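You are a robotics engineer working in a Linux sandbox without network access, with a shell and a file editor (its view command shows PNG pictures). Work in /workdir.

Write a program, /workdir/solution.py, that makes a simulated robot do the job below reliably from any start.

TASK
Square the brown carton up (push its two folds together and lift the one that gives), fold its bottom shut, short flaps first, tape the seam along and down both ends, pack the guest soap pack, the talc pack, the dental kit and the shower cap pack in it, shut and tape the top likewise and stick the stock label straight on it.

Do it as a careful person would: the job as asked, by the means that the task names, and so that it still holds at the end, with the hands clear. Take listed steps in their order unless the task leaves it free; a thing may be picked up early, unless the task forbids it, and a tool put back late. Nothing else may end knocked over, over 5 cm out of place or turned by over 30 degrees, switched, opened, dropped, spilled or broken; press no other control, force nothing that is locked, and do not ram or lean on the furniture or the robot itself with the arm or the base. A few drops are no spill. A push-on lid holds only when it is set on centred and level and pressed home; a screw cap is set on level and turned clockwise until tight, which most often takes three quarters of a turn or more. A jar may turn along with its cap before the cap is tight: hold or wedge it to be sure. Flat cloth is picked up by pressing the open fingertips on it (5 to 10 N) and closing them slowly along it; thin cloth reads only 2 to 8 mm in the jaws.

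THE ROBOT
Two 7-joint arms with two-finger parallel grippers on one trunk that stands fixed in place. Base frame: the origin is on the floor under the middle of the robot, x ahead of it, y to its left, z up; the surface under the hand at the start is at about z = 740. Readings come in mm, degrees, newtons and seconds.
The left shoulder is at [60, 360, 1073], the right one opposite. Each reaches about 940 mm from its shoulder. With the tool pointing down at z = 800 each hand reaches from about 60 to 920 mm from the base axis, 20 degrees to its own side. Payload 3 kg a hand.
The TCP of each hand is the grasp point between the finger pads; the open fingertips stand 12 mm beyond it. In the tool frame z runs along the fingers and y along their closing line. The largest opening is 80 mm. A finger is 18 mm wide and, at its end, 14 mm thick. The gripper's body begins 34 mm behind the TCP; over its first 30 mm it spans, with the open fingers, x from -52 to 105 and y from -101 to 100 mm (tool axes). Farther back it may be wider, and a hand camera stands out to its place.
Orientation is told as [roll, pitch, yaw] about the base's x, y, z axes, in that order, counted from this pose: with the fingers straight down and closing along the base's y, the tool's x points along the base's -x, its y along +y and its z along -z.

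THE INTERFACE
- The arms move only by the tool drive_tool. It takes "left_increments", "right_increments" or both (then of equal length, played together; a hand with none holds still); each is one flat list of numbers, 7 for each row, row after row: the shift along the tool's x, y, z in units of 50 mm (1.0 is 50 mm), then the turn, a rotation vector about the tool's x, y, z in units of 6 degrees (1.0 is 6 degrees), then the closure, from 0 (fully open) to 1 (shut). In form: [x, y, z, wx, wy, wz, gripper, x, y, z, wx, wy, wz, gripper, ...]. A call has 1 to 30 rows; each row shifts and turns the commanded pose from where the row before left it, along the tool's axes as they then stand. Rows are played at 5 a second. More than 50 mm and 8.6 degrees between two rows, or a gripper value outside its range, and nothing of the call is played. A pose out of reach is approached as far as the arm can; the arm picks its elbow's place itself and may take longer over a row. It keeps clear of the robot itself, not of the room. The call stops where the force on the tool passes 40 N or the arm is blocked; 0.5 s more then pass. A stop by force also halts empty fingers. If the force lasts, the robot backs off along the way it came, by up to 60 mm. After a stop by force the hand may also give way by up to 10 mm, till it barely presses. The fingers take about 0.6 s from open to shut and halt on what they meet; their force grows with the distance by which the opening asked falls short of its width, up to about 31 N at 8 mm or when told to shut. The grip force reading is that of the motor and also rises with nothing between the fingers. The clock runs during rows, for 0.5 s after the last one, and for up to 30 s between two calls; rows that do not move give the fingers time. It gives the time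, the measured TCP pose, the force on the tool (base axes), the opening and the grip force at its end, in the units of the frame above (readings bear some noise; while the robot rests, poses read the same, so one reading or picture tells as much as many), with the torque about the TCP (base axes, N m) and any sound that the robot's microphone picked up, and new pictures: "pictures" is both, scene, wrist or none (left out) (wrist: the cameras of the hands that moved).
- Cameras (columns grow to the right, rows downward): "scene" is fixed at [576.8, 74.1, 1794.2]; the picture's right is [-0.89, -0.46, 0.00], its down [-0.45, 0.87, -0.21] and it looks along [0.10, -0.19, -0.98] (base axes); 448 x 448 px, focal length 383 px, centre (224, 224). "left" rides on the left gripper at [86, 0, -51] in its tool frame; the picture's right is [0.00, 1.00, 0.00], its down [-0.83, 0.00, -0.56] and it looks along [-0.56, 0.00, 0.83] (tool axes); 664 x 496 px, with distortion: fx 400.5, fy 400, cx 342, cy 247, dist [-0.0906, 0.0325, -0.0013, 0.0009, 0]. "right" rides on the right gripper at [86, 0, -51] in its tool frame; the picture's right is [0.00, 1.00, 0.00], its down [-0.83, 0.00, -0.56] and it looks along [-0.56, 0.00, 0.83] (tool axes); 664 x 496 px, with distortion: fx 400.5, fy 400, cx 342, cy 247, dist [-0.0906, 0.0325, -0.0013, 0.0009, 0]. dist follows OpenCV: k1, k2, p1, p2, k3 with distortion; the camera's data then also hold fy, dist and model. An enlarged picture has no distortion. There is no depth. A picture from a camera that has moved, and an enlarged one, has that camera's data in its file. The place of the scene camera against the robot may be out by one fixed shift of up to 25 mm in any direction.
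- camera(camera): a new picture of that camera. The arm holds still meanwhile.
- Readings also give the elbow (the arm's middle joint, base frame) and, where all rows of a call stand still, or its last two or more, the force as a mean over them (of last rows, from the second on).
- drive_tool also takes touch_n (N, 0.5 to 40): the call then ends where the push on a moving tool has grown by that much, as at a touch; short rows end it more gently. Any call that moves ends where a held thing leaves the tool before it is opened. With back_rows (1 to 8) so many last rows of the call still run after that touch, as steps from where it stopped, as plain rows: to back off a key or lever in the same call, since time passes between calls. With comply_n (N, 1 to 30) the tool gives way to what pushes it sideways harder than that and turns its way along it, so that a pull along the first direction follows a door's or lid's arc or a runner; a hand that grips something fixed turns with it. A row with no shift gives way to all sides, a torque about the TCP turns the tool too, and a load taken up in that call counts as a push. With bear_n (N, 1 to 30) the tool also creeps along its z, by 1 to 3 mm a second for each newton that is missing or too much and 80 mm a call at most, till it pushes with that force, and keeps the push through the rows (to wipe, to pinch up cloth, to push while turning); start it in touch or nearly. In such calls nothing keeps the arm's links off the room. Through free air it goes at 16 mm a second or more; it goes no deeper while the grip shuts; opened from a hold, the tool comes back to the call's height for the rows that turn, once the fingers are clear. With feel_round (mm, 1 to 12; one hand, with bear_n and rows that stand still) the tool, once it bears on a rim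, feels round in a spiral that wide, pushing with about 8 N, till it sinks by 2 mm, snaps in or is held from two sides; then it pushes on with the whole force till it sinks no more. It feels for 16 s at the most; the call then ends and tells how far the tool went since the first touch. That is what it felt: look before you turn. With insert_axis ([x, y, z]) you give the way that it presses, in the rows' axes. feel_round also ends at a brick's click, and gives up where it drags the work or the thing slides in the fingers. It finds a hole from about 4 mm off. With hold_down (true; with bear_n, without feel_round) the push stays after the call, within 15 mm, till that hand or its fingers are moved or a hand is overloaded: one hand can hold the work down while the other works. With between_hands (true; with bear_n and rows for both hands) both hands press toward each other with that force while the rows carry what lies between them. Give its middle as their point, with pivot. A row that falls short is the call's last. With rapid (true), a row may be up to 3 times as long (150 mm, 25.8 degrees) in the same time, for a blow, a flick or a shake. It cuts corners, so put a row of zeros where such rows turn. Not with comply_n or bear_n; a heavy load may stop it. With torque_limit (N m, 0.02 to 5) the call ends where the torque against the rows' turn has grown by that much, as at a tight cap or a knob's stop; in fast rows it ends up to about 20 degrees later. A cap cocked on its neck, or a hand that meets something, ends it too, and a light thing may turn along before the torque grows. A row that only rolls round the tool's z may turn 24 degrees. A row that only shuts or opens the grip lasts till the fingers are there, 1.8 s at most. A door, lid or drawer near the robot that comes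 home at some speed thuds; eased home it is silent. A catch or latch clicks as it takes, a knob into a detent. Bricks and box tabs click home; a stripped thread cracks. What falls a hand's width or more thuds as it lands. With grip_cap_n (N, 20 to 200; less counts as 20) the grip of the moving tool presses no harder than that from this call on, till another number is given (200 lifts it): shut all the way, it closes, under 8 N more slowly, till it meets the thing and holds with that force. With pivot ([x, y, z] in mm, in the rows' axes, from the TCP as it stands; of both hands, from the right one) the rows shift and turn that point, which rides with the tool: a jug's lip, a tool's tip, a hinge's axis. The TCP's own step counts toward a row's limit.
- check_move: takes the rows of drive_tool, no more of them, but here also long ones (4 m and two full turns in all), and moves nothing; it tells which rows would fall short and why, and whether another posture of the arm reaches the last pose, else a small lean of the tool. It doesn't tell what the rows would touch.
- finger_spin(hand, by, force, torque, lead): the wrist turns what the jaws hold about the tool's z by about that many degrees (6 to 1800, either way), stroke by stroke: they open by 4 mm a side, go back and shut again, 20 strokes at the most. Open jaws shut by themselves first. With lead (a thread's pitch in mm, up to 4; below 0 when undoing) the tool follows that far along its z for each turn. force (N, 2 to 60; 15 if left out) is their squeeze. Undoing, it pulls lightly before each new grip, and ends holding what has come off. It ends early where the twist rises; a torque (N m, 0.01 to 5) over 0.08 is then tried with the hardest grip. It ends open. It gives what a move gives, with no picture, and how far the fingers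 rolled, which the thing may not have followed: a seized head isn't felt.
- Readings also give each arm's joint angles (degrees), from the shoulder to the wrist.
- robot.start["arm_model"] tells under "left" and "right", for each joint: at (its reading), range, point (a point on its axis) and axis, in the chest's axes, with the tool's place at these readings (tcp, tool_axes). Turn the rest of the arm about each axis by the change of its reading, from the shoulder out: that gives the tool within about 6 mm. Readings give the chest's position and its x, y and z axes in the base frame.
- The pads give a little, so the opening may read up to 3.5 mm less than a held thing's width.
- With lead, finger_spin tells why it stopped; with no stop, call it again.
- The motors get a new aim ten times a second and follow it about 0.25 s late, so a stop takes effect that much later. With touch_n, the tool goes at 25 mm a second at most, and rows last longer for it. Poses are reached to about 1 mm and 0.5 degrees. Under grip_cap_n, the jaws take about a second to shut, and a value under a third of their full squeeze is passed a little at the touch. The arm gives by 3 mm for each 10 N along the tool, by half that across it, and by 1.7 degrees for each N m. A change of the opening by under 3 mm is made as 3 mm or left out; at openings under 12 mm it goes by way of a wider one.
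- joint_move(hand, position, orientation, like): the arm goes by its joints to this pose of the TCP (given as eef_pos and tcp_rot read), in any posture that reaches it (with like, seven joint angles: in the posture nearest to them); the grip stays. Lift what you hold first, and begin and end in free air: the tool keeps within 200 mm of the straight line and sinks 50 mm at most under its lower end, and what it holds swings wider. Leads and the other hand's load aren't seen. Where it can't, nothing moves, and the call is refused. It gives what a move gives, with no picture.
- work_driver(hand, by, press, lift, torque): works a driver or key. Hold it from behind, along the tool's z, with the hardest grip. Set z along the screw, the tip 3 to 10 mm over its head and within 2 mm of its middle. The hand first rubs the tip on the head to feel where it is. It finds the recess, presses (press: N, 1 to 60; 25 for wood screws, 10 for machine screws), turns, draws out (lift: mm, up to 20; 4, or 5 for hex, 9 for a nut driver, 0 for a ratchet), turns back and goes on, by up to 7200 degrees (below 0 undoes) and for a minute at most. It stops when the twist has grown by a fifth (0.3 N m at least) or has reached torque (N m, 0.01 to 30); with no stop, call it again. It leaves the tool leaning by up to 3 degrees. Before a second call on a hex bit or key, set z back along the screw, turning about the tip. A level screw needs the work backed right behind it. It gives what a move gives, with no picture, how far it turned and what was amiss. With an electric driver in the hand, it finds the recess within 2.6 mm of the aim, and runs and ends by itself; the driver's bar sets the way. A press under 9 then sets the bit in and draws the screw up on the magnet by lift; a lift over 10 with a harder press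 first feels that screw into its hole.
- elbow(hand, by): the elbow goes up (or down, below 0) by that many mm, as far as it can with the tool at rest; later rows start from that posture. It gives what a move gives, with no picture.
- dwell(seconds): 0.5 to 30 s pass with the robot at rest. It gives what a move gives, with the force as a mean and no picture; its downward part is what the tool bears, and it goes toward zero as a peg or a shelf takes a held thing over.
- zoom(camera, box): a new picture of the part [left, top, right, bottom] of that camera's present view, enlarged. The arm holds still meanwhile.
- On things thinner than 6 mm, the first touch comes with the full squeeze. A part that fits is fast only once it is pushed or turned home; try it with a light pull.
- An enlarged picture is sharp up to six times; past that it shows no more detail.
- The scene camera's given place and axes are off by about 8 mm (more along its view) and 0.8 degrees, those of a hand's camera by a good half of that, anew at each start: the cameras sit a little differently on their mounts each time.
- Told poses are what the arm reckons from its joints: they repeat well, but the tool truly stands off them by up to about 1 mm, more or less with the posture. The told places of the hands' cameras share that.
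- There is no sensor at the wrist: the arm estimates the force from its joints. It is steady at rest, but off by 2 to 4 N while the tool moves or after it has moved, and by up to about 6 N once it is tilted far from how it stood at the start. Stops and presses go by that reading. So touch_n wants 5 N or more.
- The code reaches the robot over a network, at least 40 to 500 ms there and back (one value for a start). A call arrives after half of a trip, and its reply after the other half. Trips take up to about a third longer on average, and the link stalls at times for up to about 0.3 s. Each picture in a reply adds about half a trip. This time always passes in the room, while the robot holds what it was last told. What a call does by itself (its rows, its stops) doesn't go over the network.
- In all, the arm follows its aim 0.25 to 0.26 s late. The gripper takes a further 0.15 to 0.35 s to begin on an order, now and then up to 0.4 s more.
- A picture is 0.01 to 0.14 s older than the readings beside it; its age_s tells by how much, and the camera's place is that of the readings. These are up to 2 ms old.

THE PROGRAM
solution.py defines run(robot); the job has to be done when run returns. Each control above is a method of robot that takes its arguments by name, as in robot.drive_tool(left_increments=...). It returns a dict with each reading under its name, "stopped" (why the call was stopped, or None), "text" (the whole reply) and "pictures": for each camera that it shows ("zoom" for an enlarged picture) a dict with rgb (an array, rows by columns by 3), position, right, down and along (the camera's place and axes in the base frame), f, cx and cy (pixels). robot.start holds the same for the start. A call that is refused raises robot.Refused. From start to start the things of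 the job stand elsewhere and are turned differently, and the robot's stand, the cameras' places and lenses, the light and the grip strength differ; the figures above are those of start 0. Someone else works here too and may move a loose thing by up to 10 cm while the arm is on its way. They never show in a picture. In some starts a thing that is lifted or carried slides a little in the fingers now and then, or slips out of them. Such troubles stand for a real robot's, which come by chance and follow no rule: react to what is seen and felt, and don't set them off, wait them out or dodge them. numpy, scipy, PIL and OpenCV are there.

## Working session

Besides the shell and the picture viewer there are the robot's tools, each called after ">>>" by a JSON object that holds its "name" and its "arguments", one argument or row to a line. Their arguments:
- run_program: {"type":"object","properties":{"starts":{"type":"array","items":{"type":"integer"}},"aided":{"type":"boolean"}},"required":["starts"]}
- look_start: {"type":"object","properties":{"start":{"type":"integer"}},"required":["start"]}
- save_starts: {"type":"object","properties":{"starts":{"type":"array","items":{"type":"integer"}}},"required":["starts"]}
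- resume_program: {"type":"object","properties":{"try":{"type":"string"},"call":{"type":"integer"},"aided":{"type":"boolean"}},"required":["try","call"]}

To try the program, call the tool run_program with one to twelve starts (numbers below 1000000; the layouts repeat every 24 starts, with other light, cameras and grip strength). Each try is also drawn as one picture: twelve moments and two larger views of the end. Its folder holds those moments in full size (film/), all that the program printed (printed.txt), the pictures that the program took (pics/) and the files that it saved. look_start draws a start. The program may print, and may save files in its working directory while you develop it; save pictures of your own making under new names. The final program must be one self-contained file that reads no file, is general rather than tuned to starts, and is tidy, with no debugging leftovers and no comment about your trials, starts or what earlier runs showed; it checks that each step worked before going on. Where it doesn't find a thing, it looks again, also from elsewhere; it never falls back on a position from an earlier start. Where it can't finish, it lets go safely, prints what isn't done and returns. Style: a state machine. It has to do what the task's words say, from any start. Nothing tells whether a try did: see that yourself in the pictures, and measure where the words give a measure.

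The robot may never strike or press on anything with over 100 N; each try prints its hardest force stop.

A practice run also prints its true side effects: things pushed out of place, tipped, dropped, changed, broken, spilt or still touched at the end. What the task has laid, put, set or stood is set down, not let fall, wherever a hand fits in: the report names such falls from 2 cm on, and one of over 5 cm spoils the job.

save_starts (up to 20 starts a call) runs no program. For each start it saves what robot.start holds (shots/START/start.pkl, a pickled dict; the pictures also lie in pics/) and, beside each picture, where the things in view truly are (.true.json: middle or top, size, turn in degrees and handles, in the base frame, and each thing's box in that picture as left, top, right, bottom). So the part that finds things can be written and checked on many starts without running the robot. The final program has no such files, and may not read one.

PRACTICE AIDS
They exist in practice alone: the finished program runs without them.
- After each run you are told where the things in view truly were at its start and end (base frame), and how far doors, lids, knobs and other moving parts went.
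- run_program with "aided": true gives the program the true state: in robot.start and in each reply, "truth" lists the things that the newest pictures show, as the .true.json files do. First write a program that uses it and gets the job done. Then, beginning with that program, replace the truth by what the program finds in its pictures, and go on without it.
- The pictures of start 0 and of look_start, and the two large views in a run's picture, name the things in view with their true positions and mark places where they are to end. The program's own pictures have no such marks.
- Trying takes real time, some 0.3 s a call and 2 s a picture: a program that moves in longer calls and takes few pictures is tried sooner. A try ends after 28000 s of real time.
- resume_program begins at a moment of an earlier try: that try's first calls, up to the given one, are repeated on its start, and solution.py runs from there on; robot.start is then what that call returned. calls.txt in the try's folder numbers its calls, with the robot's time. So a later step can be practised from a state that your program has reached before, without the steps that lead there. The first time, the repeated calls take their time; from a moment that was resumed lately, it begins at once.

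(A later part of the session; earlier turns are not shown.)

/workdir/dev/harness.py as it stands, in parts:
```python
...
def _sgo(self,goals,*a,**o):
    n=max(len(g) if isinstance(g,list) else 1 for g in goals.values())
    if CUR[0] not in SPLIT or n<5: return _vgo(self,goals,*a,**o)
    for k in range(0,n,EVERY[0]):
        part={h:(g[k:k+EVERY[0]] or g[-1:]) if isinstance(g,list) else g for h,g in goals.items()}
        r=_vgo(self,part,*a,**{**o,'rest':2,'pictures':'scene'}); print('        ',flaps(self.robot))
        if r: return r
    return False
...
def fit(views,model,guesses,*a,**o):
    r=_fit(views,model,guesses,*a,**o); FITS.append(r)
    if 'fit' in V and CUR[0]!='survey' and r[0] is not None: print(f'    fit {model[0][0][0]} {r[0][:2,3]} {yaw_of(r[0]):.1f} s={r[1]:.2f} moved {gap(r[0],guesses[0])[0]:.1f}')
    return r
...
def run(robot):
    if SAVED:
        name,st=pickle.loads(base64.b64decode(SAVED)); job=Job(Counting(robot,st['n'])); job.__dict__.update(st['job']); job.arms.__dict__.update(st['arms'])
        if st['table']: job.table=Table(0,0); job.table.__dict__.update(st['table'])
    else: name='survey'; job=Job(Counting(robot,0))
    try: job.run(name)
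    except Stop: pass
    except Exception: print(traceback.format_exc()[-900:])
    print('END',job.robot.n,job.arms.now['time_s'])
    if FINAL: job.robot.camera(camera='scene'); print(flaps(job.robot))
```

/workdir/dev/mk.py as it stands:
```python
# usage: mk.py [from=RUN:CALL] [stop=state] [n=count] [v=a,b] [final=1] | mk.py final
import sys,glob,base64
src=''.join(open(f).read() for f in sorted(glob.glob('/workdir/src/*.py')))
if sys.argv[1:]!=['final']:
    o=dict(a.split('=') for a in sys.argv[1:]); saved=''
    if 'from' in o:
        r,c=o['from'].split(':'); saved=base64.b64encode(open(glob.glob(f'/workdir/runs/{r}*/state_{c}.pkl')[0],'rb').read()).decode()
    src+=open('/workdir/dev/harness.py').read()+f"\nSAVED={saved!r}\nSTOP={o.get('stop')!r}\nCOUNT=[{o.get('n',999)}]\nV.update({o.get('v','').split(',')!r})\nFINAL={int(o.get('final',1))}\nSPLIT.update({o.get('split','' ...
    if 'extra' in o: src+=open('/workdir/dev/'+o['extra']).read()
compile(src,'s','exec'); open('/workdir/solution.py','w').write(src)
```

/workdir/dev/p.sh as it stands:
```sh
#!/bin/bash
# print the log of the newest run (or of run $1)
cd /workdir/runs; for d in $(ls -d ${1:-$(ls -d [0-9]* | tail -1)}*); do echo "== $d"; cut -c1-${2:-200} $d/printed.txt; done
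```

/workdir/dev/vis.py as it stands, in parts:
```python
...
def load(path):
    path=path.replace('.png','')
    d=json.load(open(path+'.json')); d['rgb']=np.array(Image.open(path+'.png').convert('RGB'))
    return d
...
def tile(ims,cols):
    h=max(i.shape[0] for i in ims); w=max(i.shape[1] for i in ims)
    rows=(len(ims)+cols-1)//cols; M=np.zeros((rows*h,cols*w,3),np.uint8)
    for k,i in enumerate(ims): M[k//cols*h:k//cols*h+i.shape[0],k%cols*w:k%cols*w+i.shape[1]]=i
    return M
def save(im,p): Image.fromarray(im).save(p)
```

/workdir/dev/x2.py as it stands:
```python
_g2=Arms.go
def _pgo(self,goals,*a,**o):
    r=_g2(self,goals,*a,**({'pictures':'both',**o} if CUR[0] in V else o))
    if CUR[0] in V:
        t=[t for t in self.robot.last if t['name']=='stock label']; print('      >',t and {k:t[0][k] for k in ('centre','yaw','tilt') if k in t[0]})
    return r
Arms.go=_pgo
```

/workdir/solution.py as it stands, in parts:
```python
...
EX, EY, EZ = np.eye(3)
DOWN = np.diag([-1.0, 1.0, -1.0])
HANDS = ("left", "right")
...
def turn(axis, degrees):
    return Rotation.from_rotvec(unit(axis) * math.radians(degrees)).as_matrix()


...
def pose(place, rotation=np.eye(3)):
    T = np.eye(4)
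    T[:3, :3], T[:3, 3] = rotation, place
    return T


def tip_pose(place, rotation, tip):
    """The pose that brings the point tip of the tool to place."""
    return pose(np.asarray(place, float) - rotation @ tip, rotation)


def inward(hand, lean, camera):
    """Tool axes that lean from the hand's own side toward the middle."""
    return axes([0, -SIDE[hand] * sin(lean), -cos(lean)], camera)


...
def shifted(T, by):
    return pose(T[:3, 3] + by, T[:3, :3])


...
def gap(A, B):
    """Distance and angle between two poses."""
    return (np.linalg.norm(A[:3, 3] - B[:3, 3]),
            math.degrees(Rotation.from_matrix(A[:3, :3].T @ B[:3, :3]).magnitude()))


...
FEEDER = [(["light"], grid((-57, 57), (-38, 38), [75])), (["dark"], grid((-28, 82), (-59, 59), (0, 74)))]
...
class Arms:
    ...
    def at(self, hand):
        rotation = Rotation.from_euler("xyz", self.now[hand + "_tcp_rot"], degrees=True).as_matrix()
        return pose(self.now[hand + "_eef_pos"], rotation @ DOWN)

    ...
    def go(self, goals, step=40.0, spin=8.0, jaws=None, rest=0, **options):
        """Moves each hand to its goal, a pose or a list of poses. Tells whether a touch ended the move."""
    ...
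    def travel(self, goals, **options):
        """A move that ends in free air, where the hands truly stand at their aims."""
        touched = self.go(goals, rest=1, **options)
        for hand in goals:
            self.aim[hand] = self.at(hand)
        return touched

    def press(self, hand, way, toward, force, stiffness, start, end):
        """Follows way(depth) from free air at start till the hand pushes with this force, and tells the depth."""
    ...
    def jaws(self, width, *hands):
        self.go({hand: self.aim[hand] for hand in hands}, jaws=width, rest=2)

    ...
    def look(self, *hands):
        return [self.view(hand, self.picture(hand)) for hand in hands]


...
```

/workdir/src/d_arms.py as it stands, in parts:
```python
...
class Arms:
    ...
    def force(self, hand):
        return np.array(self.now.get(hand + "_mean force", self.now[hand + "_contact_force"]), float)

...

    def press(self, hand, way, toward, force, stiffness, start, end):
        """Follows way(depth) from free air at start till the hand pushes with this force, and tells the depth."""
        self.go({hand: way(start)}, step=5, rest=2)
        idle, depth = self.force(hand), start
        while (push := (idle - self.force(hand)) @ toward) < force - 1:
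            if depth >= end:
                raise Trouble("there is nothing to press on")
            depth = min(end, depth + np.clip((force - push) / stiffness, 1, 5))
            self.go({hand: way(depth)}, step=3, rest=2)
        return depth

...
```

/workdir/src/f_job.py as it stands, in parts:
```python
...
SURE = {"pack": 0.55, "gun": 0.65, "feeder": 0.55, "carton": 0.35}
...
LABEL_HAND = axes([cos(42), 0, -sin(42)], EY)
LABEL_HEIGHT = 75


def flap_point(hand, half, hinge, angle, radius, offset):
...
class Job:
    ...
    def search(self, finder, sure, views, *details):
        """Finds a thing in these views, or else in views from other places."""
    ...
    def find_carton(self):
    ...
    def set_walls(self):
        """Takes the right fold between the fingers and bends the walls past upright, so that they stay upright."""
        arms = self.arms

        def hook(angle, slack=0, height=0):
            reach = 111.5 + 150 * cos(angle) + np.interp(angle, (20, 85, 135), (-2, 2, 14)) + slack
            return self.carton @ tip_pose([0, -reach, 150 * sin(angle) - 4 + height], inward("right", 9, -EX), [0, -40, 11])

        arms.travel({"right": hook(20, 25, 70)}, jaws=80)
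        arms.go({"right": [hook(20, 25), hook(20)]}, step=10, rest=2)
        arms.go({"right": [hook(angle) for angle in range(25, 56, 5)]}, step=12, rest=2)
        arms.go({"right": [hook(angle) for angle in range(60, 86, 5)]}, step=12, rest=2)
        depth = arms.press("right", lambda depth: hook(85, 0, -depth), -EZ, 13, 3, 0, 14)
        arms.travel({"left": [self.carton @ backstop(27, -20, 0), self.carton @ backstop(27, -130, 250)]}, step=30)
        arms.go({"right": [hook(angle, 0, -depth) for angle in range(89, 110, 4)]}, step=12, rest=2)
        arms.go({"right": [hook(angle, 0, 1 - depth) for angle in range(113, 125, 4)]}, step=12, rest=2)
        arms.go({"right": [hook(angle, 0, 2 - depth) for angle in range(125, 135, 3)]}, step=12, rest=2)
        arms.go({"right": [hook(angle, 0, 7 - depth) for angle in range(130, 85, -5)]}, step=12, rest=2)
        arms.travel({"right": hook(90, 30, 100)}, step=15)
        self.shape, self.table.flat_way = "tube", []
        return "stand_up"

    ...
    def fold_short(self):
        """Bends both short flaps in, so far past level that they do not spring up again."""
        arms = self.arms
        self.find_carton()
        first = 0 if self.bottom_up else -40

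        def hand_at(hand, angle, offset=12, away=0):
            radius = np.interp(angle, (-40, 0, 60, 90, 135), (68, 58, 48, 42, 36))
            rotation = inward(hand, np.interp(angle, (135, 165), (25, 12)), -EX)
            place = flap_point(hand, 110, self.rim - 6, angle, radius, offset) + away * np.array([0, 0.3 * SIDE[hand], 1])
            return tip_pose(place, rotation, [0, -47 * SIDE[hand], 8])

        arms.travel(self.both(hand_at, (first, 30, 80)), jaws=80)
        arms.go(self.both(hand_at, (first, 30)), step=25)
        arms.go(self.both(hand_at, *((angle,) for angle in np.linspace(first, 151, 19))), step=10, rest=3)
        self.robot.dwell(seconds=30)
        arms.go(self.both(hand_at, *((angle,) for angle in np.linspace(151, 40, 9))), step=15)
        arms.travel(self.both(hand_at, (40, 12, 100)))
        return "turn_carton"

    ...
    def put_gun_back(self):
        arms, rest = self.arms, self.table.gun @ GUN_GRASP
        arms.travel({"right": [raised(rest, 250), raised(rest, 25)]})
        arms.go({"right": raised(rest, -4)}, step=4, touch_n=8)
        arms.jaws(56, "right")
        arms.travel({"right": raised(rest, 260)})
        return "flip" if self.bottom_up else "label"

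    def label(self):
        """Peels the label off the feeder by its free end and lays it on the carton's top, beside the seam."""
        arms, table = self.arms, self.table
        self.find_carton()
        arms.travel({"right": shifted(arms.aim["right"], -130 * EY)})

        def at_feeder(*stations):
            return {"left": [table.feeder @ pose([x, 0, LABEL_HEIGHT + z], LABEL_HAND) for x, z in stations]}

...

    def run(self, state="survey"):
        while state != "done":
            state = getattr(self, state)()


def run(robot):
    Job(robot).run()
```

View /workdir/dev/m1.png

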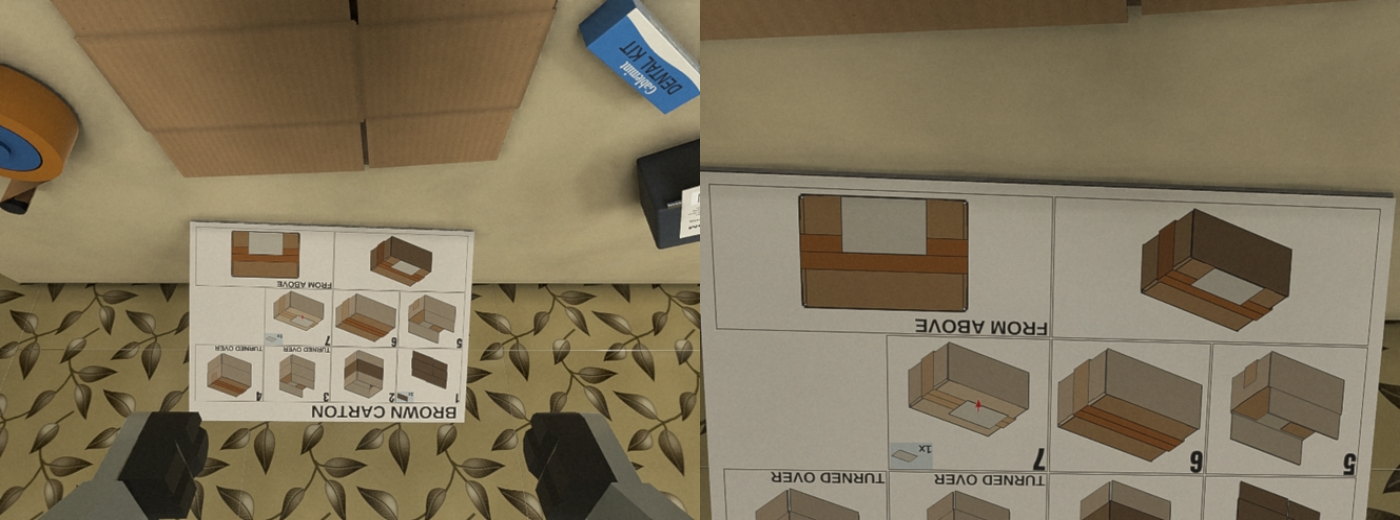

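```bash
cd /workdir; python3 - <<'E'
p='src/f_job.py'; s=open(p).read()
a=s.index("    def label(self):"); b=s.index("    def run(self")
s=s[:a]+'''    def take_label(self):
        """Peels the label off the feeder by its free end."""
        arms, table = self.arms, self.table
        self.find_carton()
        arms.travel({"right": shifted(arms.aim["right"], -130 * EY)})

        def at_feeder(*stations):
            return {"left": [table.feeder @ pose([x, 0, LABEL_HEIGHT + z], LABEL_HAND) for x, z in stations]}

        for _ in range(4):
            arms.travel(at_feeder((-120, 150), (-120, 70)), jaws=80)
            views = arms.look("left")
            seen, score = fit(views, FEEDER, [table.feeder], 15, 8)
            if score < SURE["feeder"]:
                seen, = self.search(find_feeder, SURE["feeder"], views)
            moved, table.feeder = gap(seen, table.feeder)[0], seen
            if moved < 15:
                break
        arms.go(at_feeder((-80, 4)), step=20, jaws=36)
        arms.go(at_feeder((-54, 4)), step=8, rest=1)
        arms.go(at_feeder((-48, 14)), step=3, jaws=16, rest=1)
        arms.go(at_feeder((-41, 19)), step=3, rest=1)
        arms.jaws(0, "left")
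        arms.go(at_feeder((-36, 30), (-28, 45), (-15, 65), (0, 85), (0, 110), (-20, 150)), step=6)
        return "lay_label"

    def lay_label(self):
        """Bends the label onto the carton beside the seam; the right hand holds it there while the left lets go."""
        arms = self.arms

        def at_carton(*stations):
            return {"left": [self.carton @ pose([x, LABEL_LINE, self.rim + 1.5 + z], LABEL_HAND) for x, z in stations]}

        def thumb(height, away=0):
            rotation = turn(EZ, 20) @ inward("right", 50, EZ)
            return self.carton @ tip_pose([34, LABEL_LINE - 15 - away, self.rim + height], rotation, [-9, 0, 12.5])

        arms.travel(at_carton((-5, 130)), step=25)
        arms.go(at_carton((-5, 82), (-12, 70), (-22, 55), (-31, 38), (-37, 27)), step=4, rest=2)
        arms.travel({"right": [thumb(120, 120), thumb(25, 40), thumb(15)]}, jaws=6)
        arms.press("right", lambda depth: thumb(-depth), -EZ, 9, 4, -6, 8)
        arms.go(at_carton((-35, 27)), jaws=9, rest=3)
        arms.go(at_carton((-50, 27)), step=3, rest=2)
        arms.go(at_carton((-85, 30)), step=5)
        arms.travel(at_carton((-85, 120)))
        arms.travel({"right": [thumb(25), thumb(150, 150)]})
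        return "smooth_label"

    def smooth_label(self):
        """Presses the label down with the fingertips, from end to end."""
        arms = self.arms

        def tips(x, height):
            return self.carton @ pose([x, LABEL_LINE, self.rim + 12.5 + height], DOWN)

        arms.travel({"left": tips(40, 60)}, jaws=26)
        depth = arms.press("left", lambda depth: tips(40, -depth), -EZ, 8, 3, -8, 8)
        arms.go({"left": [tips(x, height) for x in (20, 0, -20, -42) for height in (8, -depth, -depth, 8)]}, step=10)
        arms.travel({"left": tips(-42, 100)})
        self.find_carton()
        return "done"

'''+s[b:]
s=s.replace('LABEL_HEIGHT = 75\n','LABEL_HEIGHT = 75\nLABEL_LINE = 36\n').replace('else "label"','else "take_label"')
open(p,'w').write(s)
p='dev/harness.py'; s=open(p).read()
s=s.replace("""    else: name='survey'""","""        name={'label':'take_label'}.get(name,name)
        for h in HANDS:
            if gap(job.arms.at(h),job.arms.aim[h])[0]>20: print('AIM RESET',h); job.arms.aim[h]=job.arms.at(h)
    else: name='survey'""")
open(p,'w').write(s)
E
python3 dev/mk.py from=063:318 v=lay_label,smooth_label extra=x2.py; sed -i "s/'pictures':'both'/'pictures':'scene'/" solution.py
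```

```text
(no output)
```

>>> {"name": "resume_program", "arguments": {
  "try": "063_start6",
  "call": 318,
  "aided": true
}}

```text
start 6: the program ran to its end; ended at 834 s after 41 calls; force stops 0; side effects: none; picture: runs/064_start6/film.png
truly, at the start (base frame, mm): brown carton middle [594.0, -94.0, 742.0], turned -78.0 degrees; guest soap pack middle [638.0, 109.0, 756.0], turned 29.0 degrees; brown carton inside top [551.0, -104.0, 818.0], turned -78.0 degrees; talc pack middle [518.0, 127.0, 757.0], turned -121.0 degrees; dental kit middle [556.0, 240.0, 754.0], turned -16.0 degrees; shower cap pack middle [693.0, 293.0, 754.0], turned 89.0 degrees; stock label middle [818.0, 93.0, 815.0], turned -61.0 degrees; brown carton back bottom flap middle [538.0, -259.0, 751.0], turned to 0.0 degrees (shut 90.0, open 0.0); brown carton back wall middle [625.0, -241.0, 751.0], turned to 178.0 degrees (shut 90.0, open 0.0); brown carton front bottom flap middle [508.0, -113.0, 742.0], turned to 0.0 degrees (shut 90.0, open 0.0); brown carton left bottom flap middle [504.0, -78.0, 748.0], turned to 0.0 degrees (shut 90.0, open 0.0); brown carton left wall middle [587.0, -60.0, 748.0], turned to 2.0 degrees (shut 90.0, open 0.0); brown carton back top flap middle [712.0, -223.0, 751.0], turned to 0.0 degrees (shut 90.0, open 0.0); brown carton front top flap middle [681.0, -76.0, 742.0], turned to 0.0 degrees (shut 90.0, open 0.0); brown carton left top flap middle [670.0, -43.0, 748.0], turned to 0.0 degrees (shut 90.0, open 0.0); blue tape gun middle [701.0, -497.0, 769.0], turned 4.0 degrees
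truly, at the end (base frame, mm): brown carton middle [646.0, -253.0, 792.0], turned -174.0 degrees; stock label middle [640.0, -141.0, 845.0], turned -85.0 degrees; brown carton back top flap middle [632.0, -139.0, 843.0], turned to 90.2 degrees (shut 90.0, open 0.0); brown carton front top flap middle [642.0, -215.0, 843.0], turned to 90.2 degrees (shut 90.0, open 0.0); brown carton back wall middle [628.0, -101.0, 792.0], turned to 91.1 degrees (shut 90.0, open 0.0); brown carton left top flap middle [710.0, -170.0, 839.0], turned to 89.9 degrees (shut 90.0, open 0.0); brown carton right top flap middle [564.0, -184.0, 839.0], turned to 89.9 degrees (shut 90.0, open 0.0); blue tape gun middle [756.0, -534.0, 769.0], turned 23.0 degrees; brown carton left wall middle [748.0, -165.0, 792.0], turned to 88.9 degrees (shut 90.0, open 0.0); brown carton right wall middle [526.0, -188.0, 792.0], turned to 88.9 degrees (shut 90.0, open 0.0); brown carton back bottom flap middle [632.0, -139.0, 742.0], turned to 90.0 degrees (shut 90.0, open 0.0); brown carton front bottom flap middle [642.0, -215.0, 742.0], turned to 90.0 degrees (shut 90.0, open 0.0); label feeder middle [840.0, 106.0, 777.0], turned -61.0 degrees
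truly, parts that move: brown carton back bottom flap turns from 90 (shut) to 0 (open) degrees: 0 at the start, 0 to 90 on the way, 90 at the end; brown carton back wall turns from 90 (shut) to 0 (open) degrees: 178 at the start, 91.1 to 178 on the way, 91.1 at the end; brown carton front bottom flap turns from 90 (shut) to 0 (open) degrees: 0 at the start, 0 to 90 on the way, 90 at the end; brown carton left bottom flap turns from 90 (shut) to 0 (open) degrees: 0 at the start, 0 to 0 on the way, 0 at the end; brown carton left wall turns from 90 (shut) to 0 (open) degrees: 2 at the start, 2 to 88.9 on the way, 88.9 at the end; brown carton back top flap turns from 90 (shut) to 0 (open) degrees: 0 at the start, 0 to 90.3 on the way, 90.2 at the end; brown carton front top flap turns from 90 (shut) to 0 (open) degrees: 0 at the start, 0 to 90.2 on the way, 90.2 at the end; brown carton left top flap turns from 90 (shut) to 0 (open) degrees: 0 at the start, 0 to 90 on the way, 89.9 at the end
] F=[-3.7  0.7  2.4] o=8.8  
      > {'centre': [645.0, -140.0, 859.0], 'yaw': -85.0, 'tilt': 4}
    #343 L p=[ 586. -146.  874.] e=[0.4 1.1 0.7] F=[-1.1  0.3  0.8] o=8.8  
      > {'centre': [643.0, -140.0, 855.0], 'yaw': -85.0, 'tilt': 3}
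    #344 L p=[ 550. -149.  878.] e=[0.1 0.5 1.4] F=[-0.7 -0.8  0.7] o=8.8  
      > {'centre': [641.0, -141.0, 846.0], 'yaw': -85.0, 'tilt': 3}
    #345 L p=[ 551. -149.  967.] e=[0.6 0.5 0.6] F=[-2.2  0.5  1.3] o=8.8  
      > {'centre': [641.0, -141.0, 846.0], 'yaw': -85.0, 'tilt': 3}
    #346 R p=[ 684. -308. 1009.] e=[-0.4 -0.8 -0.5] F=[-2.2 -0.4  0.6] o=6.2  
      > {'centre': [641.0, -141.0, 845.0], 'yaw': -85.0, 'tilt': 0}
[smooth_label] call 346 t=805
    #347 L p=[ 675. -139.  918.] e=[ 0.3 -0.   0.3] F=[-2.  -0.4  1.7] o=25.8  
      > {'centre': [641.0, -141.0, 845.0], 'yaw': -85.0, 'tilt': 0}
    #348 L p=[ 675. -139.  865.] e=[-0.   0.2 -0.4] F=[-0.2 -0.5  0.9] o=25.8  
      > {'centre': [641.0, -141.0, 845.0], 'yaw': -85.0, 'tilt': 0}
    #349 L p=[ 675. -139.  862.] e=[ 0.1  0.1 -0.6] F=[ 0.1 -0.5  1.4] o=25.8  
      > {'centre': [641.0, -141.0, 845.0], 'yaw': -85.0, 'tilt': 0}
    #350 L p=[ 675. -139.  860.] e=[ 0.1  0.2 -0.2] F=[-0.1 -0.6  1.3] o=25.8  
      > {'centre': [641.0, -141.0, 845.0], 'yaw': -85.0, 'tilt': 0}
    #351 L p=[ 675. -139.  858.] e=[ 0.2  0.1 -0.2] F=[-0.2 -1.1  1.7] o=25.8  
      > {'centre': [641.0, -141.0, 845.0], 'yaw': -85.0, 'tilt': 0}
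    #352 L p=[ 675. -139.  857.] e=[0.2 0.1 1.9] F=[-1.4 -0.3  6.1] o=26.0  
      > {'centre': [641.0, -141.0, 845.0], 'yaw': -85.0, 'tilt': 0}
    #353 L p=[ 675. -139.  857.] e=[ 0.2 -0.   2.9] F=[-2.   0.3  8.1] o=26.0  
      > {'centre': [641.0, -141.0, 845.0], 'yaw': -85.0, 'tilt': 0}
    #354 L p=[ 592. -147.  865.] e=[-0.6 -0.5 -0.2] F=[-0.4 -0.4 -1.1] o=25.8  
      > {'centre': [640.0, -141.0, 845.0], 'yaw': -85.0, 'tilt': 0}
    #355 L p=[ 593. -146.  957.] e=[-0.  -0.3 -0.5] F=[ 0.2 -2.1  0.2] o=25.8  
      > {'centre': [640.0, -141.0, 845.0], 'yaw': -85.0, 'tilt': 0}
    #356 L p=[ 620.   27. 1056.] e=[-0.5  0.1  0. ] F=[-0.4 -1.2 -0.2] o=79.5 R p=[ 657. -384. 1056.] e=[ 0.8 -0.2 -0.2] F=[-1.1  0.5  1.4] o=80.0  
      > {'centre': [640.0, -141.0, 845.0], 'yaw': -85.0, 'tilt': 0}
    carton [ 635.8 -178.5] 5.8 s=0.54 | bbf=90 btf=90.2 W=91.1 fbf=90 ftf=90.2 ltf=89.9 rtf=89.9 C=[646.0, -253.0, 792.0] -174.0 tilt 90
END 358 833.2
bbf=90 btf=90.2 W=91.1 fbf=90 ftf=90.2 ltf=89.9 rtf=89.9 C=[646.0, -253.0, 792.0] -174.0 tilt 90
```

```bash
cd /workdir; dev/p.sh 064 130 | head -28; cd dev; python3 - <<'E'
from vis import *
import glob
fs=sorted(glob.glob('/workdir/runs/064_start6/pics/*.png'))
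ims=[load([f for f in fs if 'right' in f][-1])['rgb'][80:400,120:560], cv2.resize(load(fs[-1])['rgb'][200:330,210:389],(440,320),interpolation=cv2.INTER_CUBIC)]
save(tile(ims,2),'m1.png')
E
```

```text
== 064_start6
AIM RESET right
[take_label] call 318 t=743
    carton [ 638.1 -178.3] 5.0 s=0.59 | btf=90.3 W=91.1 fbf=90 ftf=90.2 ltf=90 rtf=90 C=[648.0, -253.0, 792.0] -175.0 tilt 90
[lay_label] call 330 t=767
    #331 L p=[ 630. -143.  975.] e=[-0.5 -0.2 -1.6] F=[-1.5  1.7  0.7] o=0.5  
      > {'centre': [662.0, -140.0, 935.0], 'yaw': -85.0, 'tilt': 52}
    #333 L p=[ 598. -145.  875.] e=[0.  0.8 1.2] F=[-0.7  0.4  3.1] o=0.5  
      > {'centre': [646.0, -140.0, 861.0], 'yaw': -85.0, 'tilt': 8}
    #334 R p=[ 672. -158.  875.] e=[-0.   0.1 -0. ] F=[-1.6 -0.7  0.5] o=6.2  
      > {'centre': [646.0, -140.0, 861.0], 'yaw': -85.0, 'tilt': 8}
    #335 R p=[ 672. -158.  865.] e=[ 0.3  0.4 -0.5] F=[-1.6  0.2  0.6] o=6.2  
      > {'centre': [646.0, -140.0, 861.0], 'yaw': -85.0, 'tilt': 8}
    #336 R p=[ 672. -158.  864.] e=[ 0.2  0.1 -0.2] F=[-1.7  0.3  1.2] o=6.2  
      > {'centre': [646.0, -140.0, 861.0], 'yaw': -85.0, 'tilt': 8}
    #337 R p=[ 672. -158.  861.] e=[-0.   0.2 -0.2] F=[-1.8  0.1  1.3] o=6.2  
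      > {'centre': [645.0, -140.0, 861.0], 'yaw': -85.0, 'tilt': 11}
    #338 R p=[ 672. -157.  861.] e=[-0.1  0.5  1.3] F=[-2.4  0.4  4. ] o=6.2  
      > {'centre': [645.0, -140.0, 861.0], 'yaw': -85.0, 'tilt': 11}
    #339 R p=[ 672. -157.  860.] e=[-0.   0.5  2.2] F=[-3.3  0.1  6.6] o=6.5  
      > {'centre': [645.0, -140.0, 861.0], 'yaw': -85.0, 'tilt': 11}
    #340 R p=[ 672. -157.  860.] e=[0.3 0.5 3.1] F=[-3.7  0.   7.7] o=6.5  
      > {'centre': [645.0, -140.0, 861.0], 'yaw': -85.0, 'tilt': 11}
    #341 R p=[ 672. -157.  860.] e=[0.4 0.5 4.1] F=[-4.5 -0.1  9.9] o=6.8  
      > {'centre': [645.0, -140.0, 861.0], 'yaw': -85.0, 'tilt': 11}
    #342 L p=[ 599. -145.  874.] e=[-1.2  0.2  0.9] F=[-3.7  0.7  2.4] o=8.8  
      > {'centre': [645.0, -140.0, 859.0], 'yaw': -85.0, 'tilt': 4}
    #343 L p=[ 586. -146.  874.] e=[0.4 1.1 0.7] F=[-1.1  0.3  0.8] o=8.8  
```

View /workdir/dev/m1.png

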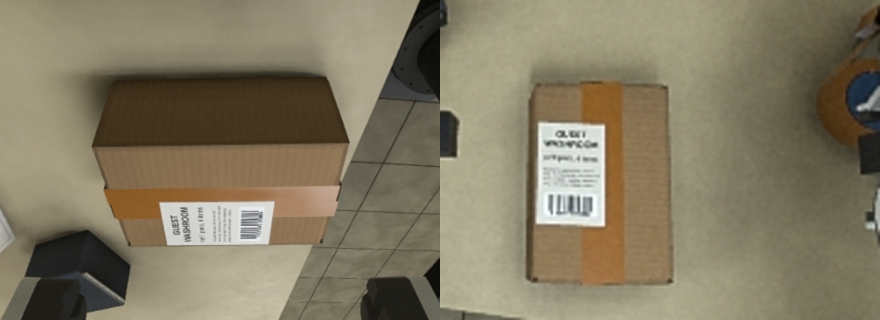

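```bash
cd /workdir; grep -l "hook\|134" dev/e*.py; cut -c1-200 dev/e32.py; for r in 044 045 046 047 048 049 050; do echo $r $(head -c 100 runs/${r}*/printed.txt | head -1 | cut -c1-80); done
```

```text
dev/e33.py
dev/e9.py
def heard(r): return ' '.join(l for l in r['text'].split('\n') if l.startswith('heard'))
def run(robot):
    a=Arms(robot); a.grip['left']=.5; a.grip['right']=1
    print([k for k in robot.start if k not in ('pictures',)])
    cx,cy,Z=601.5,-164,845
    g=lambda x,z,p: gun(cx+x,Z+z,p,cy)
    for x in (130,127,124,121,118,115,112):
        r=a.go(right=g(x,-48,90),step=3,rest=2); tq(a,f'x {x}')
        if 'rip' in heard(r): break
    print([k for k in r if k not in ('pictures',)])
    x-=3; a.go(right=g(x,-48,90),step=3,rest=2); tq(a,f'x {x}')
    for z in (-42,-36,-30,-24):
        a.go(right=g(x,z,90),step=3,rest=2); tq(a,f'z {z}')
    for x in (127,131,135,139,143,147,151,156,162,170):
        r=a.go(right=g(x,z,90),step=3,rest=2); tq(a,f'x {x}')
        if 'snap' in heard(r): break
044 ['stopped', 'text', 'time_s', 'left_eef_pos', 'left_tcp_rot', 'left_contact_forc
045 free F=[-1.1 0.6 -4.9] Ty=0.13 e=[0.4 0.5 0. ] o=22.0 LF=[-0.3 -0.3 9.6]
046
047
048
049 ==> runs/049_start0/printed.txt <==
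050 [survey] call 0 t=0head: cannot open 'runs/046*/printed.txt' for reading: No such file or directory
head: cannot open 'runs/047*/printed.txt' for reading: No such file or directory
head: cannot open 'runs/048*/printed.txt' for reading: No such file or directory
```

```bash
cd /workdir; cut -c1-200 dev/e9.py; grep -l "134\|\[13[05]\]" runs/01*/printed.txt runs/02[0-4]*/printed.txt | head; cut -c1-190 runs/$(cd runs; grep -l "\[13[045]\]" 01*/printed.txt | head -1) | head -40
```

```text
def run(robot):
    a=Arms(robot)
    u=turn(EZ,-88)@EX; v=np.cross(EZ,u); O=np.array([570,-146,740.])
    P=lambda uu,vv,z: O+uu*u+vv*v+z*EZ
    R=axes(-EZ,u)
    def hook(th,d):
        return pose(P(110+150*cos(th)+4+9,0,6+150*sin(th)-34-d),R)
    st(a,'start')
    for d in [-14,-10,-6,-3,0,3,6]:
        a.go(right=hook(80,d),step=5,rest=2); st(a,d)
    wall(robot.camera(camera='scene'))
    L0=a.aim['left']
    for th in [90,100,110,120,135,150]:
        a.go(right=[hook(t,6) for t in np.linspace(th-10,th,5)[1:]],left=shifted(L0,-u*max(0,-12+75/math.tan(math.radians(180-th))+25)+EZ*max(0,th-110)*2),step=10,rest=2,pictures='scene'); st(a,th); w
    for th in [135,120,105,90]:
        a.go(right=[hook(t,0) for t in np.linspace(th+15,th,5)[1:]],step=10,rest=2,pictures='scene'); st(a,th); wall(a.now)
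    a.go(right=shifted(a.aim['right'],u*30+EZ*80),step=10,rest=2,pictures='scene'); wall(a.now)
    robot.dwell(seconds=20); wall(robot.camera(camera='scene'))
runs/014_start6/printed.txt
runs/015_start6/printed.txt
runs/019_start6/printed.txt
[start] t=30.4 L: p=[566.4 -23.1 755.1] e=[0. 0. 0.] F=[-0.4  4.2 -1.1] o=44.0 R: p=[ 575.9 -298.5  885.7] e=[0. 0. 0.] F=[-0.2 -5.3  2.7] o=44.0
[-14] t=32.2 L: p=[566.1 -22.4 755.3] e=[-0.3  0.7  0.2] F=[-0.7  6.  -1.4] o=44.0 R: p=[ 576.4 -295.9  885.3] e=[ 1.2 -0.9 11.6] F=[ -6.  -10.7  26.2] o=44.0
[-10] t=33.5 L: p=[566.1 -22.2 755.8] e=[-0.3  0.9  0.7] F=[-0.6  5.2 -1.4] o=44.0 R: p=[ 576.7 -296.1  885.2] e=[ 1.5 -1.1 15.5] F=[ -9.4 -11.9  34.8] o=44.0
[-6] t=34.5 L: p=[566.9 -22.1 755.1] e=[0.5 1.  0. ] F=[ 0.5  2.3 -1.3] o=44.0 R: p=[ 578.1 -296.6  885.2] e=[0. 0. 0.] F=[-1.8 -2.3  4. ] o=44.0 STOP stopped in row 2 (right hand): the forc
[-3] t=36.6 L: p=[567.2 -21.8 755.7] e=[0.8 1.3 0.6] F=[-0.1  2.2 -0.7] o=44.0 R: p=[ 575.4 -295.4  861.5] e=[ 0.2 -0.4 -1.2] F=[-1.7 -3.3  3.5] o=44.0
[0] t=37.9 L: p=[567.1 -21.9 755.7] e=[0.7 1.2 0.6] F=[ 0.2  1.8 -0.7] o=44.0 R: p=[ 575.5 -295.6  861.3] e=[ 0.3 -0.6  1.6] F=[-3.3 -3.6  9. ] o=44.0
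[3] t=39.2 L: p=[566.9 -21.9 755.8] e=[0.5 1.2 0.7] F=[ 0.2  1.8 -0.8] o=44.0 R: p=[ 575.7 -295.8  861.1] e=[ 0.5 -0.8  4.4] F=[-5.5 -4.2 15.7] o=44.0
[6] t=40.5 L: p=[566.8 -21.9 755.9] e=[0.4 1.2 0.8] F=[ 0.2  1.9 -0.9] o=44.0 R: p=[ 575.8 -295.5  861. ] e=[ 0.6 -0.5  7.3] F=[-5.2 -5.6 22.3] o=44.0
      wall 81.1 back 98.9 [571.0, -149.0, 742.0] -88.0 0
[90] t=42.9 L: p=[565.8  -8.2 755. ] e=[-0.1  1.9 -0.1] F=[-0.7  0.3 -0.9] o=44.0 R: p=[ 575.2 -268.8  862.4] e=[0.9 0.1 6.4] F=[-4.4 -3.5 21.5] o=44.0
      wall 91.4 back 88.6 [572.0, -148.0, 742.0] -88.0 0
[100] t=45.1 L: p=[566.9   8.4 755.1] e=[1.4 5.3 0. ] F=[-1.9  8.7 -1.1] o=44.0 R: p=[ 573.7 -246.2  853.3] e=[ 0.3 -3.3 -0.4] F=[ -0.4 -10.9   6.9] o=44.0
      wall 102.2 back 77.9 [572.0, -144.0, 742.0] -88.0 0
[110] t=47.3 L: p=[566.6  23.3 755.6] e=[1.6 6.1 0.5] F=[-1.6 12.2 -1.6] o=44.0 R: p=[ 572.7 -222.7  845. ] e=[ 0.2 -5.  -2. ] F=[  0.8 -14.1   2.6] o=44.0
      wall 121.3 back 58.7 [572.0, -149.0, 747.0] -88.0 3
[120] t=49.7 L: p=[566.7  39.5 775.4] e=[2.3 6.3 0.3] F=[ 0.2 11.2 -2.2] o=44.0 R: p=[ 573.5 -200.7  840. ] e=[ 1.8 -6.7  4.1] F=[ -1.9 -18.4  15.7] o=44.0
      wall 135.0 back 45.0 [573.0, -138.0, 761.0] -88.0 10
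[135] t=52.0 L: p=[564.6  71.  802.8] e=[0. 0. 0.] F=[ 0.3  0.8 -0.8] o=44.0 R: p=[ 575.9 -175.5  833.5] e=[0. 0. 0.] F=[-1.  -1.4  6.3] o=44.0 STOP stopped in row 8 (right hand): the force 
      wall 134.9 back 45.1 [573.0, -100.0, 770.0] -88.0 15
[150] t=53.6 L: p=[563.3  94.5 815.5] e=[0. 0. 0.] F=[ 0.1  1.  -1.2] o=44.0 R: p=[ 577.4 -166.4  831.8] e=[0. 0. 0.] F=[-0.8 -2.7  2.9] o=44.0 STOP stopped in row 5 (right hand): the force 
      wall 133.8 back 46.2 [574.0, -90.0, 767.0] -88.0 13
[135] t=55.1 L: p=[563.9  97.6 813.9] e=[ 0.6  3.1 -1.6] F=[-0.3  2.5 -1.6] o=44.0 R: p=[ 579.5 -162.9  830. ] e=[0. 0. 0.] F=[-1.5 -1.2  6. ] o=44.0 STOP stopped in row 4 (right hand): the 
      wall 135.0 back 45.0 [575.0, -88.0, 768.0] -88.0 14
[120] t=57.3 L: p=[564.4  97.1 813.6] e=[ 1.1  2.6 -1.9] F=[-0.8 -0.3 -0.9] o=44.0 R: p=[ 571.6 -194.   841.1] e=[-0.1 -0.  -0.8] F=[-1.   0.2  1.8] o=44.0
      wall 112.4 back 67.6 [568.0, -98.0, 742.0] -89.0 0
[105] t=59.3 L: p=[564.3  97.1 813.5] e=[ 1.   2.6 -2. ] F=[-0.8 -0.6 -0.6] o=44.0 R: p=[ 572.5 -230.3  856.4] e=[-0.4 -0.2 -0.5] F=[-0.6  0.6  0.1] o=44.0
      wall 90.8 back 89.2 [568.0, -98.0, 742.0] -89.0 0
[90] t=61.3 L: p=[564.4  97.1 813.5] e=[ 1.1  2.6 -2. ] F=[-0.8 -0.6 -0.7] o=44.0 R: p=[ 574.3 -268.8  862. ] e=[0.  0.1 0. ] F=[-1.6  1.4  1.1] o=44.0
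      wall 90.8 back 89.2 [568.0, -98.0, 742.0] -89.0 0
      wall 90.8 back 89.2 [568.0, -98.0, 742.0] -89.0 0
      wall 90.8 back 89.2 [568.0, -98.0, 742.0] -89.0 0
```

```bash
cd /workdir; python3 - <<'E'
p='src/f_job.py'; s=open(p).read()
def rep(a,b,n=1):
    global s
    assert s.count(a)>=1,a
    s=s.replace(a,b)
rep("""        arms.go({"right": [hook(angle) for angle in range(25, 56, 5)]}, step=12, rest=2)
        arms.go({"right": [hook(angle) for angle in range(60, 86, 5)]}, step=12, rest=2)
        depth = arms.press("right", lambda depth: hook(85, 0, -depth), -EZ, 13, 3, 0, 14)
""","""        idle = arms.force("right")
        arms.go({"right": [hook(angle) for angle in range(25, 56, 5)]}, step=12, rest=2)
        arms.go({"right": [hook(angle, 0, (angle - 55) / 10) for angle in range(60, 86, 5)]}, step=12, rest=2)
        depth = arms.press("right", lambda depth: hook(85, 0, -depth), -EZ, 13, 3, -3, 10, idle)
""")
rep("""        arms.go({"right": [hook(angle, 0, 7 - depth)""","""        self.robot.dwell(seconds=30)
        arms.go({"right": [hook(angle, 0, 7 - depth)""")
open(p,'w').write(s)
p='src/d_arms.py'; s=open(p).read()
rep("stiffness, start, end):","stiffness, start, end, idle=None):")
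rep("idle, depth = self.force(hand), start","idle, depth = self.force(hand) if idle is None else idle, start")
open(p,'w').write(s)
p='dev/harness.py'; s=open(p).read()
rep("n<5: return","n<3: return")
open(p,'w').write(s)
E
python3 dev/mk.py from=055:39 v=set_walls split=set_walls every=2 stop=stand_up
```

```text
(no output)
```

>>> {"name": "resume_program", "arguments": {
  "try": "055_start6",
  "call": 39,
  "aided": true
}}

```text
start 6: the program ran to its end; ended at 153 s after 29 calls; force stops 0; side effects: none; picture: runs/065_start6/film.png
truly, at the start (base frame, mm): brown carton middle [594.0, -94.0, 742.0], turned -78.0 degrees; guest soap pack middle [638.0, 109.0, 756.0], turned 29.0 degrees; brown carton inside top [551.0, -104.0, 818.0], turned -78.0 degrees; talc pack middle [518.0, 127.0, 757.0], turned -121.0 degrees; dental kit middle [556.0, 240.0, 754.0], turned -16.0 degrees; shower cap pack middle [693.0, 293.0, 754.0], turned 89.0 degrees; stock label middle [818.0, 93.0, 815.0], turned -61.0 degrees; brown carton back bottom flap middle [538.0, -259.0, 751.0], turned to 0.0 degrees (shut 90.0, open 0.0); brown carton back wall middle [625.0, -241.0, 751.0], turned to 178.0 degrees (shut 90.0, open 0.0); brown carton front bottom flap middle [508.0, -113.0, 742.0], turned to 0.0 degrees (shut 90.0, open 0.0); brown carton left bottom flap middle [504.0, -78.0, 748.0], turned to 0.0 degrees (shut 90.0, open 0.0); brown carton left wall middle [587.0, -60.0, 748.0], turned to 2.0 degrees (shut 90.0, open 0.0); brown carton back top flap middle [712.0, -223.0, 751.0], turned to 0.0 degrees (shut 90.0, open 0.0); brown carton front top flap middle [681.0, -76.0, 742.0], turned to 0.0 degrees (shut 90.0, open 0.0);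 brown carton left top flap middle [670.0, -43.0, 748.0], turned to 0.0 degrees (shut 90.0, open 0.0); blue tape gun middle [701.0, -497.0, 769.0], turned 4.0 degrees
truly, at the end (base frame, mm): brown carton middle [608.0, -143.0, 742.0], turned -89.0 degrees; guest soap pack middle [681.0, 159.0, 756.0], turned -31.0 degrees; brown carton inside top [563.0, -144.0, 818.0], turned -89.0 degrees; talc pack middle [518.0, 127.0, 757.0], turned -121.0 degrees; stock label middle [818.0, 93.0, 815.0], turned -61.0 degrees; brown carton back wall middle [608.0, -137.0, 895.0], turned to 87.8 degrees (shut 90.0, open 0.0); brown carton back bottom flap middle [519.0, -139.0, 895.0], turned to 0.0 degrees (shut 90.0, open 0.0); brown carton back top flap middle [697.0, -135.0, 895.0], turned to 0.0 degrees (shut 90.0, open 0.0); brown carton right wall middle [610.0, -252.0, 819.0], turned to 92.2 degrees (shut 90.0, open 0.0); brown carton right bottom flap middle [525.0, -253.0, 819.0], turned to -0.0 degrees (shut 90.0, open 0.0); brown carton right top flap middle [695.0, -250.0, 819.0], turned to -0.0 degrees (shut 90.0, open 0.0); brown carton left wall middle [606.0, -28.0, 819.0], turned to 92.2 degrees (shut 90.0, open 0.0); brown carton left bottom flap middle [521.0, -30.0, 819.0], turned to -0.0 degrees (shut 90.0, open 0.0); brown carton left top flap middle [690.0, -26.0, 819.0], turned to -0.0 degrees (shut 90.0, open 0.0); brown carton front bottom flap middle [519.0, -145.0, 742.0], turned to 0.1 degrees (shut 90.0, open 0.0); brown carton front top flap middle [697.0, -141.0, 742.0], turned to 0.1 degrees (shut 90.0, open 0.0)
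truly, parts that move: brown carton back bottom flap turns from 90 (shut) to 0 (open) degrees: 0 at the start, 0 to 0 on the way, 0 at the end; brown carton back wall turns from 90 (shut) to 0 (open) degrees: 178 at the start, 45.4 to 178 on the way, 87.8 at the end; brown carton front bottom flap turns from 90 (shut) to 0 (open) degrees: 0 at the start, 0 to 0.1 on the way, 0.1 at the end; brown carton left bottom flap turns from 90 (shut) to 0 (open) degrees: 0 at the start, 0 to 0 on the way, -0 at the end; brown carton left wall turns from 90 (shut) to 0 (open) degrees: 2 at the start, 2 to 134.6 on the way, 92.2 at the end; brown carton back top flap turns from 90 (shut) to 0 (open) degrees: 0 at the start, 0 to 0 on the way, 0 at the end; brown carton front top flap turns from 90 (shut) to 0 (open) degrees: 0 at the start, 0 to 0.1 on the way, 0.1 at the end; brown carton left top flap turns from 90 (shut) to 0 (open) degrees: 0 at the start, 0 to 0 on the way, -0 at the end
-238.  910.] e=[ 1.4 -3.4  6.6] F=[-1.8 -8.8 12.5] o=80.0  
    #52 R p=[ 609. -238.  909.] e=[ 1.4 -3.3  7.5] F=[-2.2 -9.2 14.4] o=80.0  
    #53 L p=[ 600.  106. 1007.] e=[-0.7 -0.2  0.4] F=[-1.1 -1.3 -0.7] o=43.8  
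    #54 R p=[ 609. -216.  911.] e=[1.2 0.  8.8] F=[-2.  -2.6 17.7] o=80.0  
         bbf=0 btf=0 W=89.1 fbf=0.1 ftf=0.1 rbf=-0 rtf=-0 C=[606.0, -147.0, 742.0] -89.0 tilt 0
    #55 R p=[ 609. -196.  910.] e=[1.5 1.1 9.9] F=[-4.4  0.3 20.9] o=79.2  
         bbf=0 btf=0 W=81.4 fbf=0.1 ftf=0.1 rbf=-0 rtf=-0 C=[606.0, -147.0, 742.0] -89.0 tilt 0
    #56 R p=[ 608. -176.  906.] e=[ 1.   3.3 11.5] F=[-3.9  3.4 22.4] o=78.8  
         bbf=0 btf=0 W=73.2 fbf=0.1 ftf=0.1 rbf=-0 rtf=-0 C=[606.0, -147.0, 742.0] -89.0 tilt 0
    #57 R p=[ 608. -156.  898.] e=[ 1.3  5.  10.7] F=[-1.8  6.6 20.9] o=78.2  
         bbf=0 btf=0 W=64.6 fbf=0.1 ftf=0.1 rbf=-0 rtf=-0 C=[606.0, -147.0, 742.0] -89.0 tilt 0
    #58 R p=[ 606. -153.  883.] e=[-0.2  0.2  0.7] F=[-0.4  0.5  3. ] o=80.0  
         bbf=0 btf=0 W=56.1 fbf=0.1 ftf=0.1 rbf=-0 rtf=-0 C=[607.0, -158.0, 742.0] -89.0 tilt 0
    #59 R p=[ 605. -140.  873.] e=[-0.5 -0.3  0.7] F=[-1.2 -0.5  2.2] o=80.0  
         bbf=0 btf=0 W=51.4 fbf=0.1 ftf=0.1 rbf=-0 rtf=-0 C=[607.0, -152.0, 742.0] -89.0 tilt 0
    #60 R p=[ 606. -129.  863.] e=[-0.2  0.6  0.6] F=[-0.7 -1.   2.3] o=80.0  
         bbf=0 btf=0 W=45.4 fbf=0.1 ftf=0.1 rbf=-0 rtf=-0 C=[607.0, -151.0, 742.0] -89.0 tilt 0
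    #62 R p=[ 606. -145.  883.] e=[0.3 0.6 0.5] F=[-0.9  0.6  1.2] o=80.0  
         bbf=0 btf=0 W=57.7 fbf=0.1 ftf=0.1 rbf=-0 rtf=-0 C=[608.0, -145.0, 742.0] -89.0 tilt 0
    #63 R p=[ 607. -165.  896.] e=[0.4 0.5 0.1] F=[-1.6  0.2  0.6] o=80.0  
         bbf=0 btf=0 W=68.1 fbf=0.1 ftf=0.1 rbf=-0 rtf=-0 C=[608.0, -143.0, 742.0] -89.0 tilt 0
    #64 R p=[ 608. -188.  905.] e=[0.5 0.1 0.3] F=[-0.9  0.4  2. ] o=80.0  
         bbf=0 btf=0 W=77.7 fbf=0.1 ftf=0.1 rbf=-0 rtf=-0 C=[608.0, -143.0, 742.0] -89.0 tilt 0
    #65 R p=[ 608. -211.  909.] e=[-0.  -0.   0.5] F=[-0.6  1.2  0.8] o=80.0  
         bbf=0 btf=0 W=87.1 fbf=0.1 ftf=0.1 rbf=-0 rtf=-0 C=[608.0, -143.0, 742.0] -89.0 tilt 0
    #66 R p=[ 608. -223.  909.] e=[ 0.1  0.2 -0.2] F=[-0.9  0.6  1.4] o=80.0  
         bbf=0 btf=0 W=87.8 fbf=0.1 ftf=0.1 rbf=-0 rtf=-0 C=[608.0, -143.0, 742.0] -89.0 tilt 0
    #67 R p=[ 608. -253. 1003.] e=[ 0.  -0.1  0.3] F=[-1.3 -0.4  1.3] o=80.0  
STOP at stand_up 67
END 67 153.0
bbf=0 btf=0 W=87.8 lbf=-0 ltf=-0 rbf=-0 rtf=-0 C=[608.0, -143.0, 742.0] -89.0 tilt 0
```

```bash
cd /workdir; dev/p.sh 065 130 | head -28
```

```text
== 065_start6
[set_walls] call 39 t=72
    #40 R p=[ 612. -383.  874.] e=[ 0.2  0.7 -0.5] F=[-1.4 -0.7  1. ] o=80.0  
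    #41 R p=[ 611. -359.  805.] e=[0.3 0.1 0.3] F=[-1.6 -2.8  1.4] o=80.0  
    #42 R p=[ 611. -349.  829.] e=[ 0.4 -0.5  0.9] F=[-1.8 -2.9  0.3] o=80.0  
         bbf=0 btf=0 W=153.4 lbf=0 ltf=0 rbf=-0 rtf=-0 C=[605.0, -143.0, 742.0] -89.0 tilt 0
    #43 R p=[ 610. -336.  851.] e=[ 0.  -1.4  1.1] F=[-0.8 -4.9  2.6] o=80.0  
         bbf=0 btf=0 W=143.7 lbf=0 ltf=0 rbf=-0 rtf=-0 C=[605.0, -143.0, 742.0] -89.0 tilt 0
    #44 R p=[ 610. -318.  871.] e=[ 0.4 -1.6  2.6] F=[-1.8 -4.9  3.8] o=80.0  
         bbf=0 btf=0 W=133.4 lbf=0 ltf=0 rbf=-0 rtf=-0 C=[605.0, -143.0, 742.0] -89.0 tilt 0
    #45 R p=[ 610. -308.  879.] e=[ 0.5 -2.2  2.7] F=[-1.3 -8.4  5.2] o=80.0  
         bbf=0 btf=0 W=128.5 lbf=0 ltf=0 rbf=-0 rtf=-0 C=[605.0, -143.0, 742.0] -89.0 tilt 0
    #46 R p=[ 610. -286.  893.] e=[ 0.5 -2.3  3.1] F=[-0.4 -6.3  6.6] o=80.0  
         bbf=0 btf=0 W=118.1 lbf=0 ltf=0 rbf=-0 rtf=-0 C=[606.0, -144.0, 742.0] -89.0 tilt 0
    #47 R p=[ 609. -262.  904.] e=[ 0.6 -1.6  4. ] F=[-0.8 -5.5  9.6] o=80.0  
         bbf=0 btf=0 W=107.3 lbf=0 ltf=0 rbf=-0 rtf=-0 C=[606.0, -145.0, 742.0] -89.0 tilt 0
    #48 R p=[ 609. -238.  910.] e=[ 1.  -2.9  4.1] F=[-2.3 -9.9  9.3] o=80.0  
         bbf=0 btf=0 W=97.7 lbf=0 ltf=0 rbf=-0 rtf=-0 C=[606.0, -147.0, 742.0] -89.0 tilt 0
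    #49 R p=[ 609. -238.  910.] e=[ 1.1 -2.9  4.2] F=[-2.5 -9.9  9.5] o=80.0  
    #50 R p=[ 609. -238.  910.] e=[ 1.4 -2.8  5.7] F=[ -4.4 -10.4  13.2] o=80.0  
    #51 R p=[ 609. -238.  910.] e=[ 1.4 -3.4  6.6] F=[-1.8 -8.8 12.5] o=80.0  
    #52 R p=[ 609. -238.  909.] e=[ 1.4 -3.3  7.5] F=[-2.2 -9.2 14.4] o=80.0  
    #53 L p=[ 600.  106. 1007.] e=[-0.7 -0.2  0.4] F=[-1.1 -1.3 -0.7] o=43.8  
    #54 R p=[ 609. -216.  911.] e=[1.2 0.  8.8] F=[-2.  -2.6 17.7] o=80.0  
         bbf=0 btf=0 W=89.1 fbf=0.1 ftf=0.1 rbf=-0 rtf=-0 C=[606.0, -147.0, 742.0] -89.0 tilt 0
    #55 R p=[ 609. -196.  910.] e=[1.5 1.1 9.9] F=[-4.4  0.3 20.9] o=79.2  
         bbf=0 btf=0 W=81.4 fbf=0.1 ftf=0.1 rbf=-0 rtf=-0 C=[606.0, -147.0, 742.0] -89.0 tilt 0
    #56 R p=[ 608. -176.  906.] e=[ 1.   3.3 11.5] F=[-3.9  3.4 22.4] o=78.8  
```

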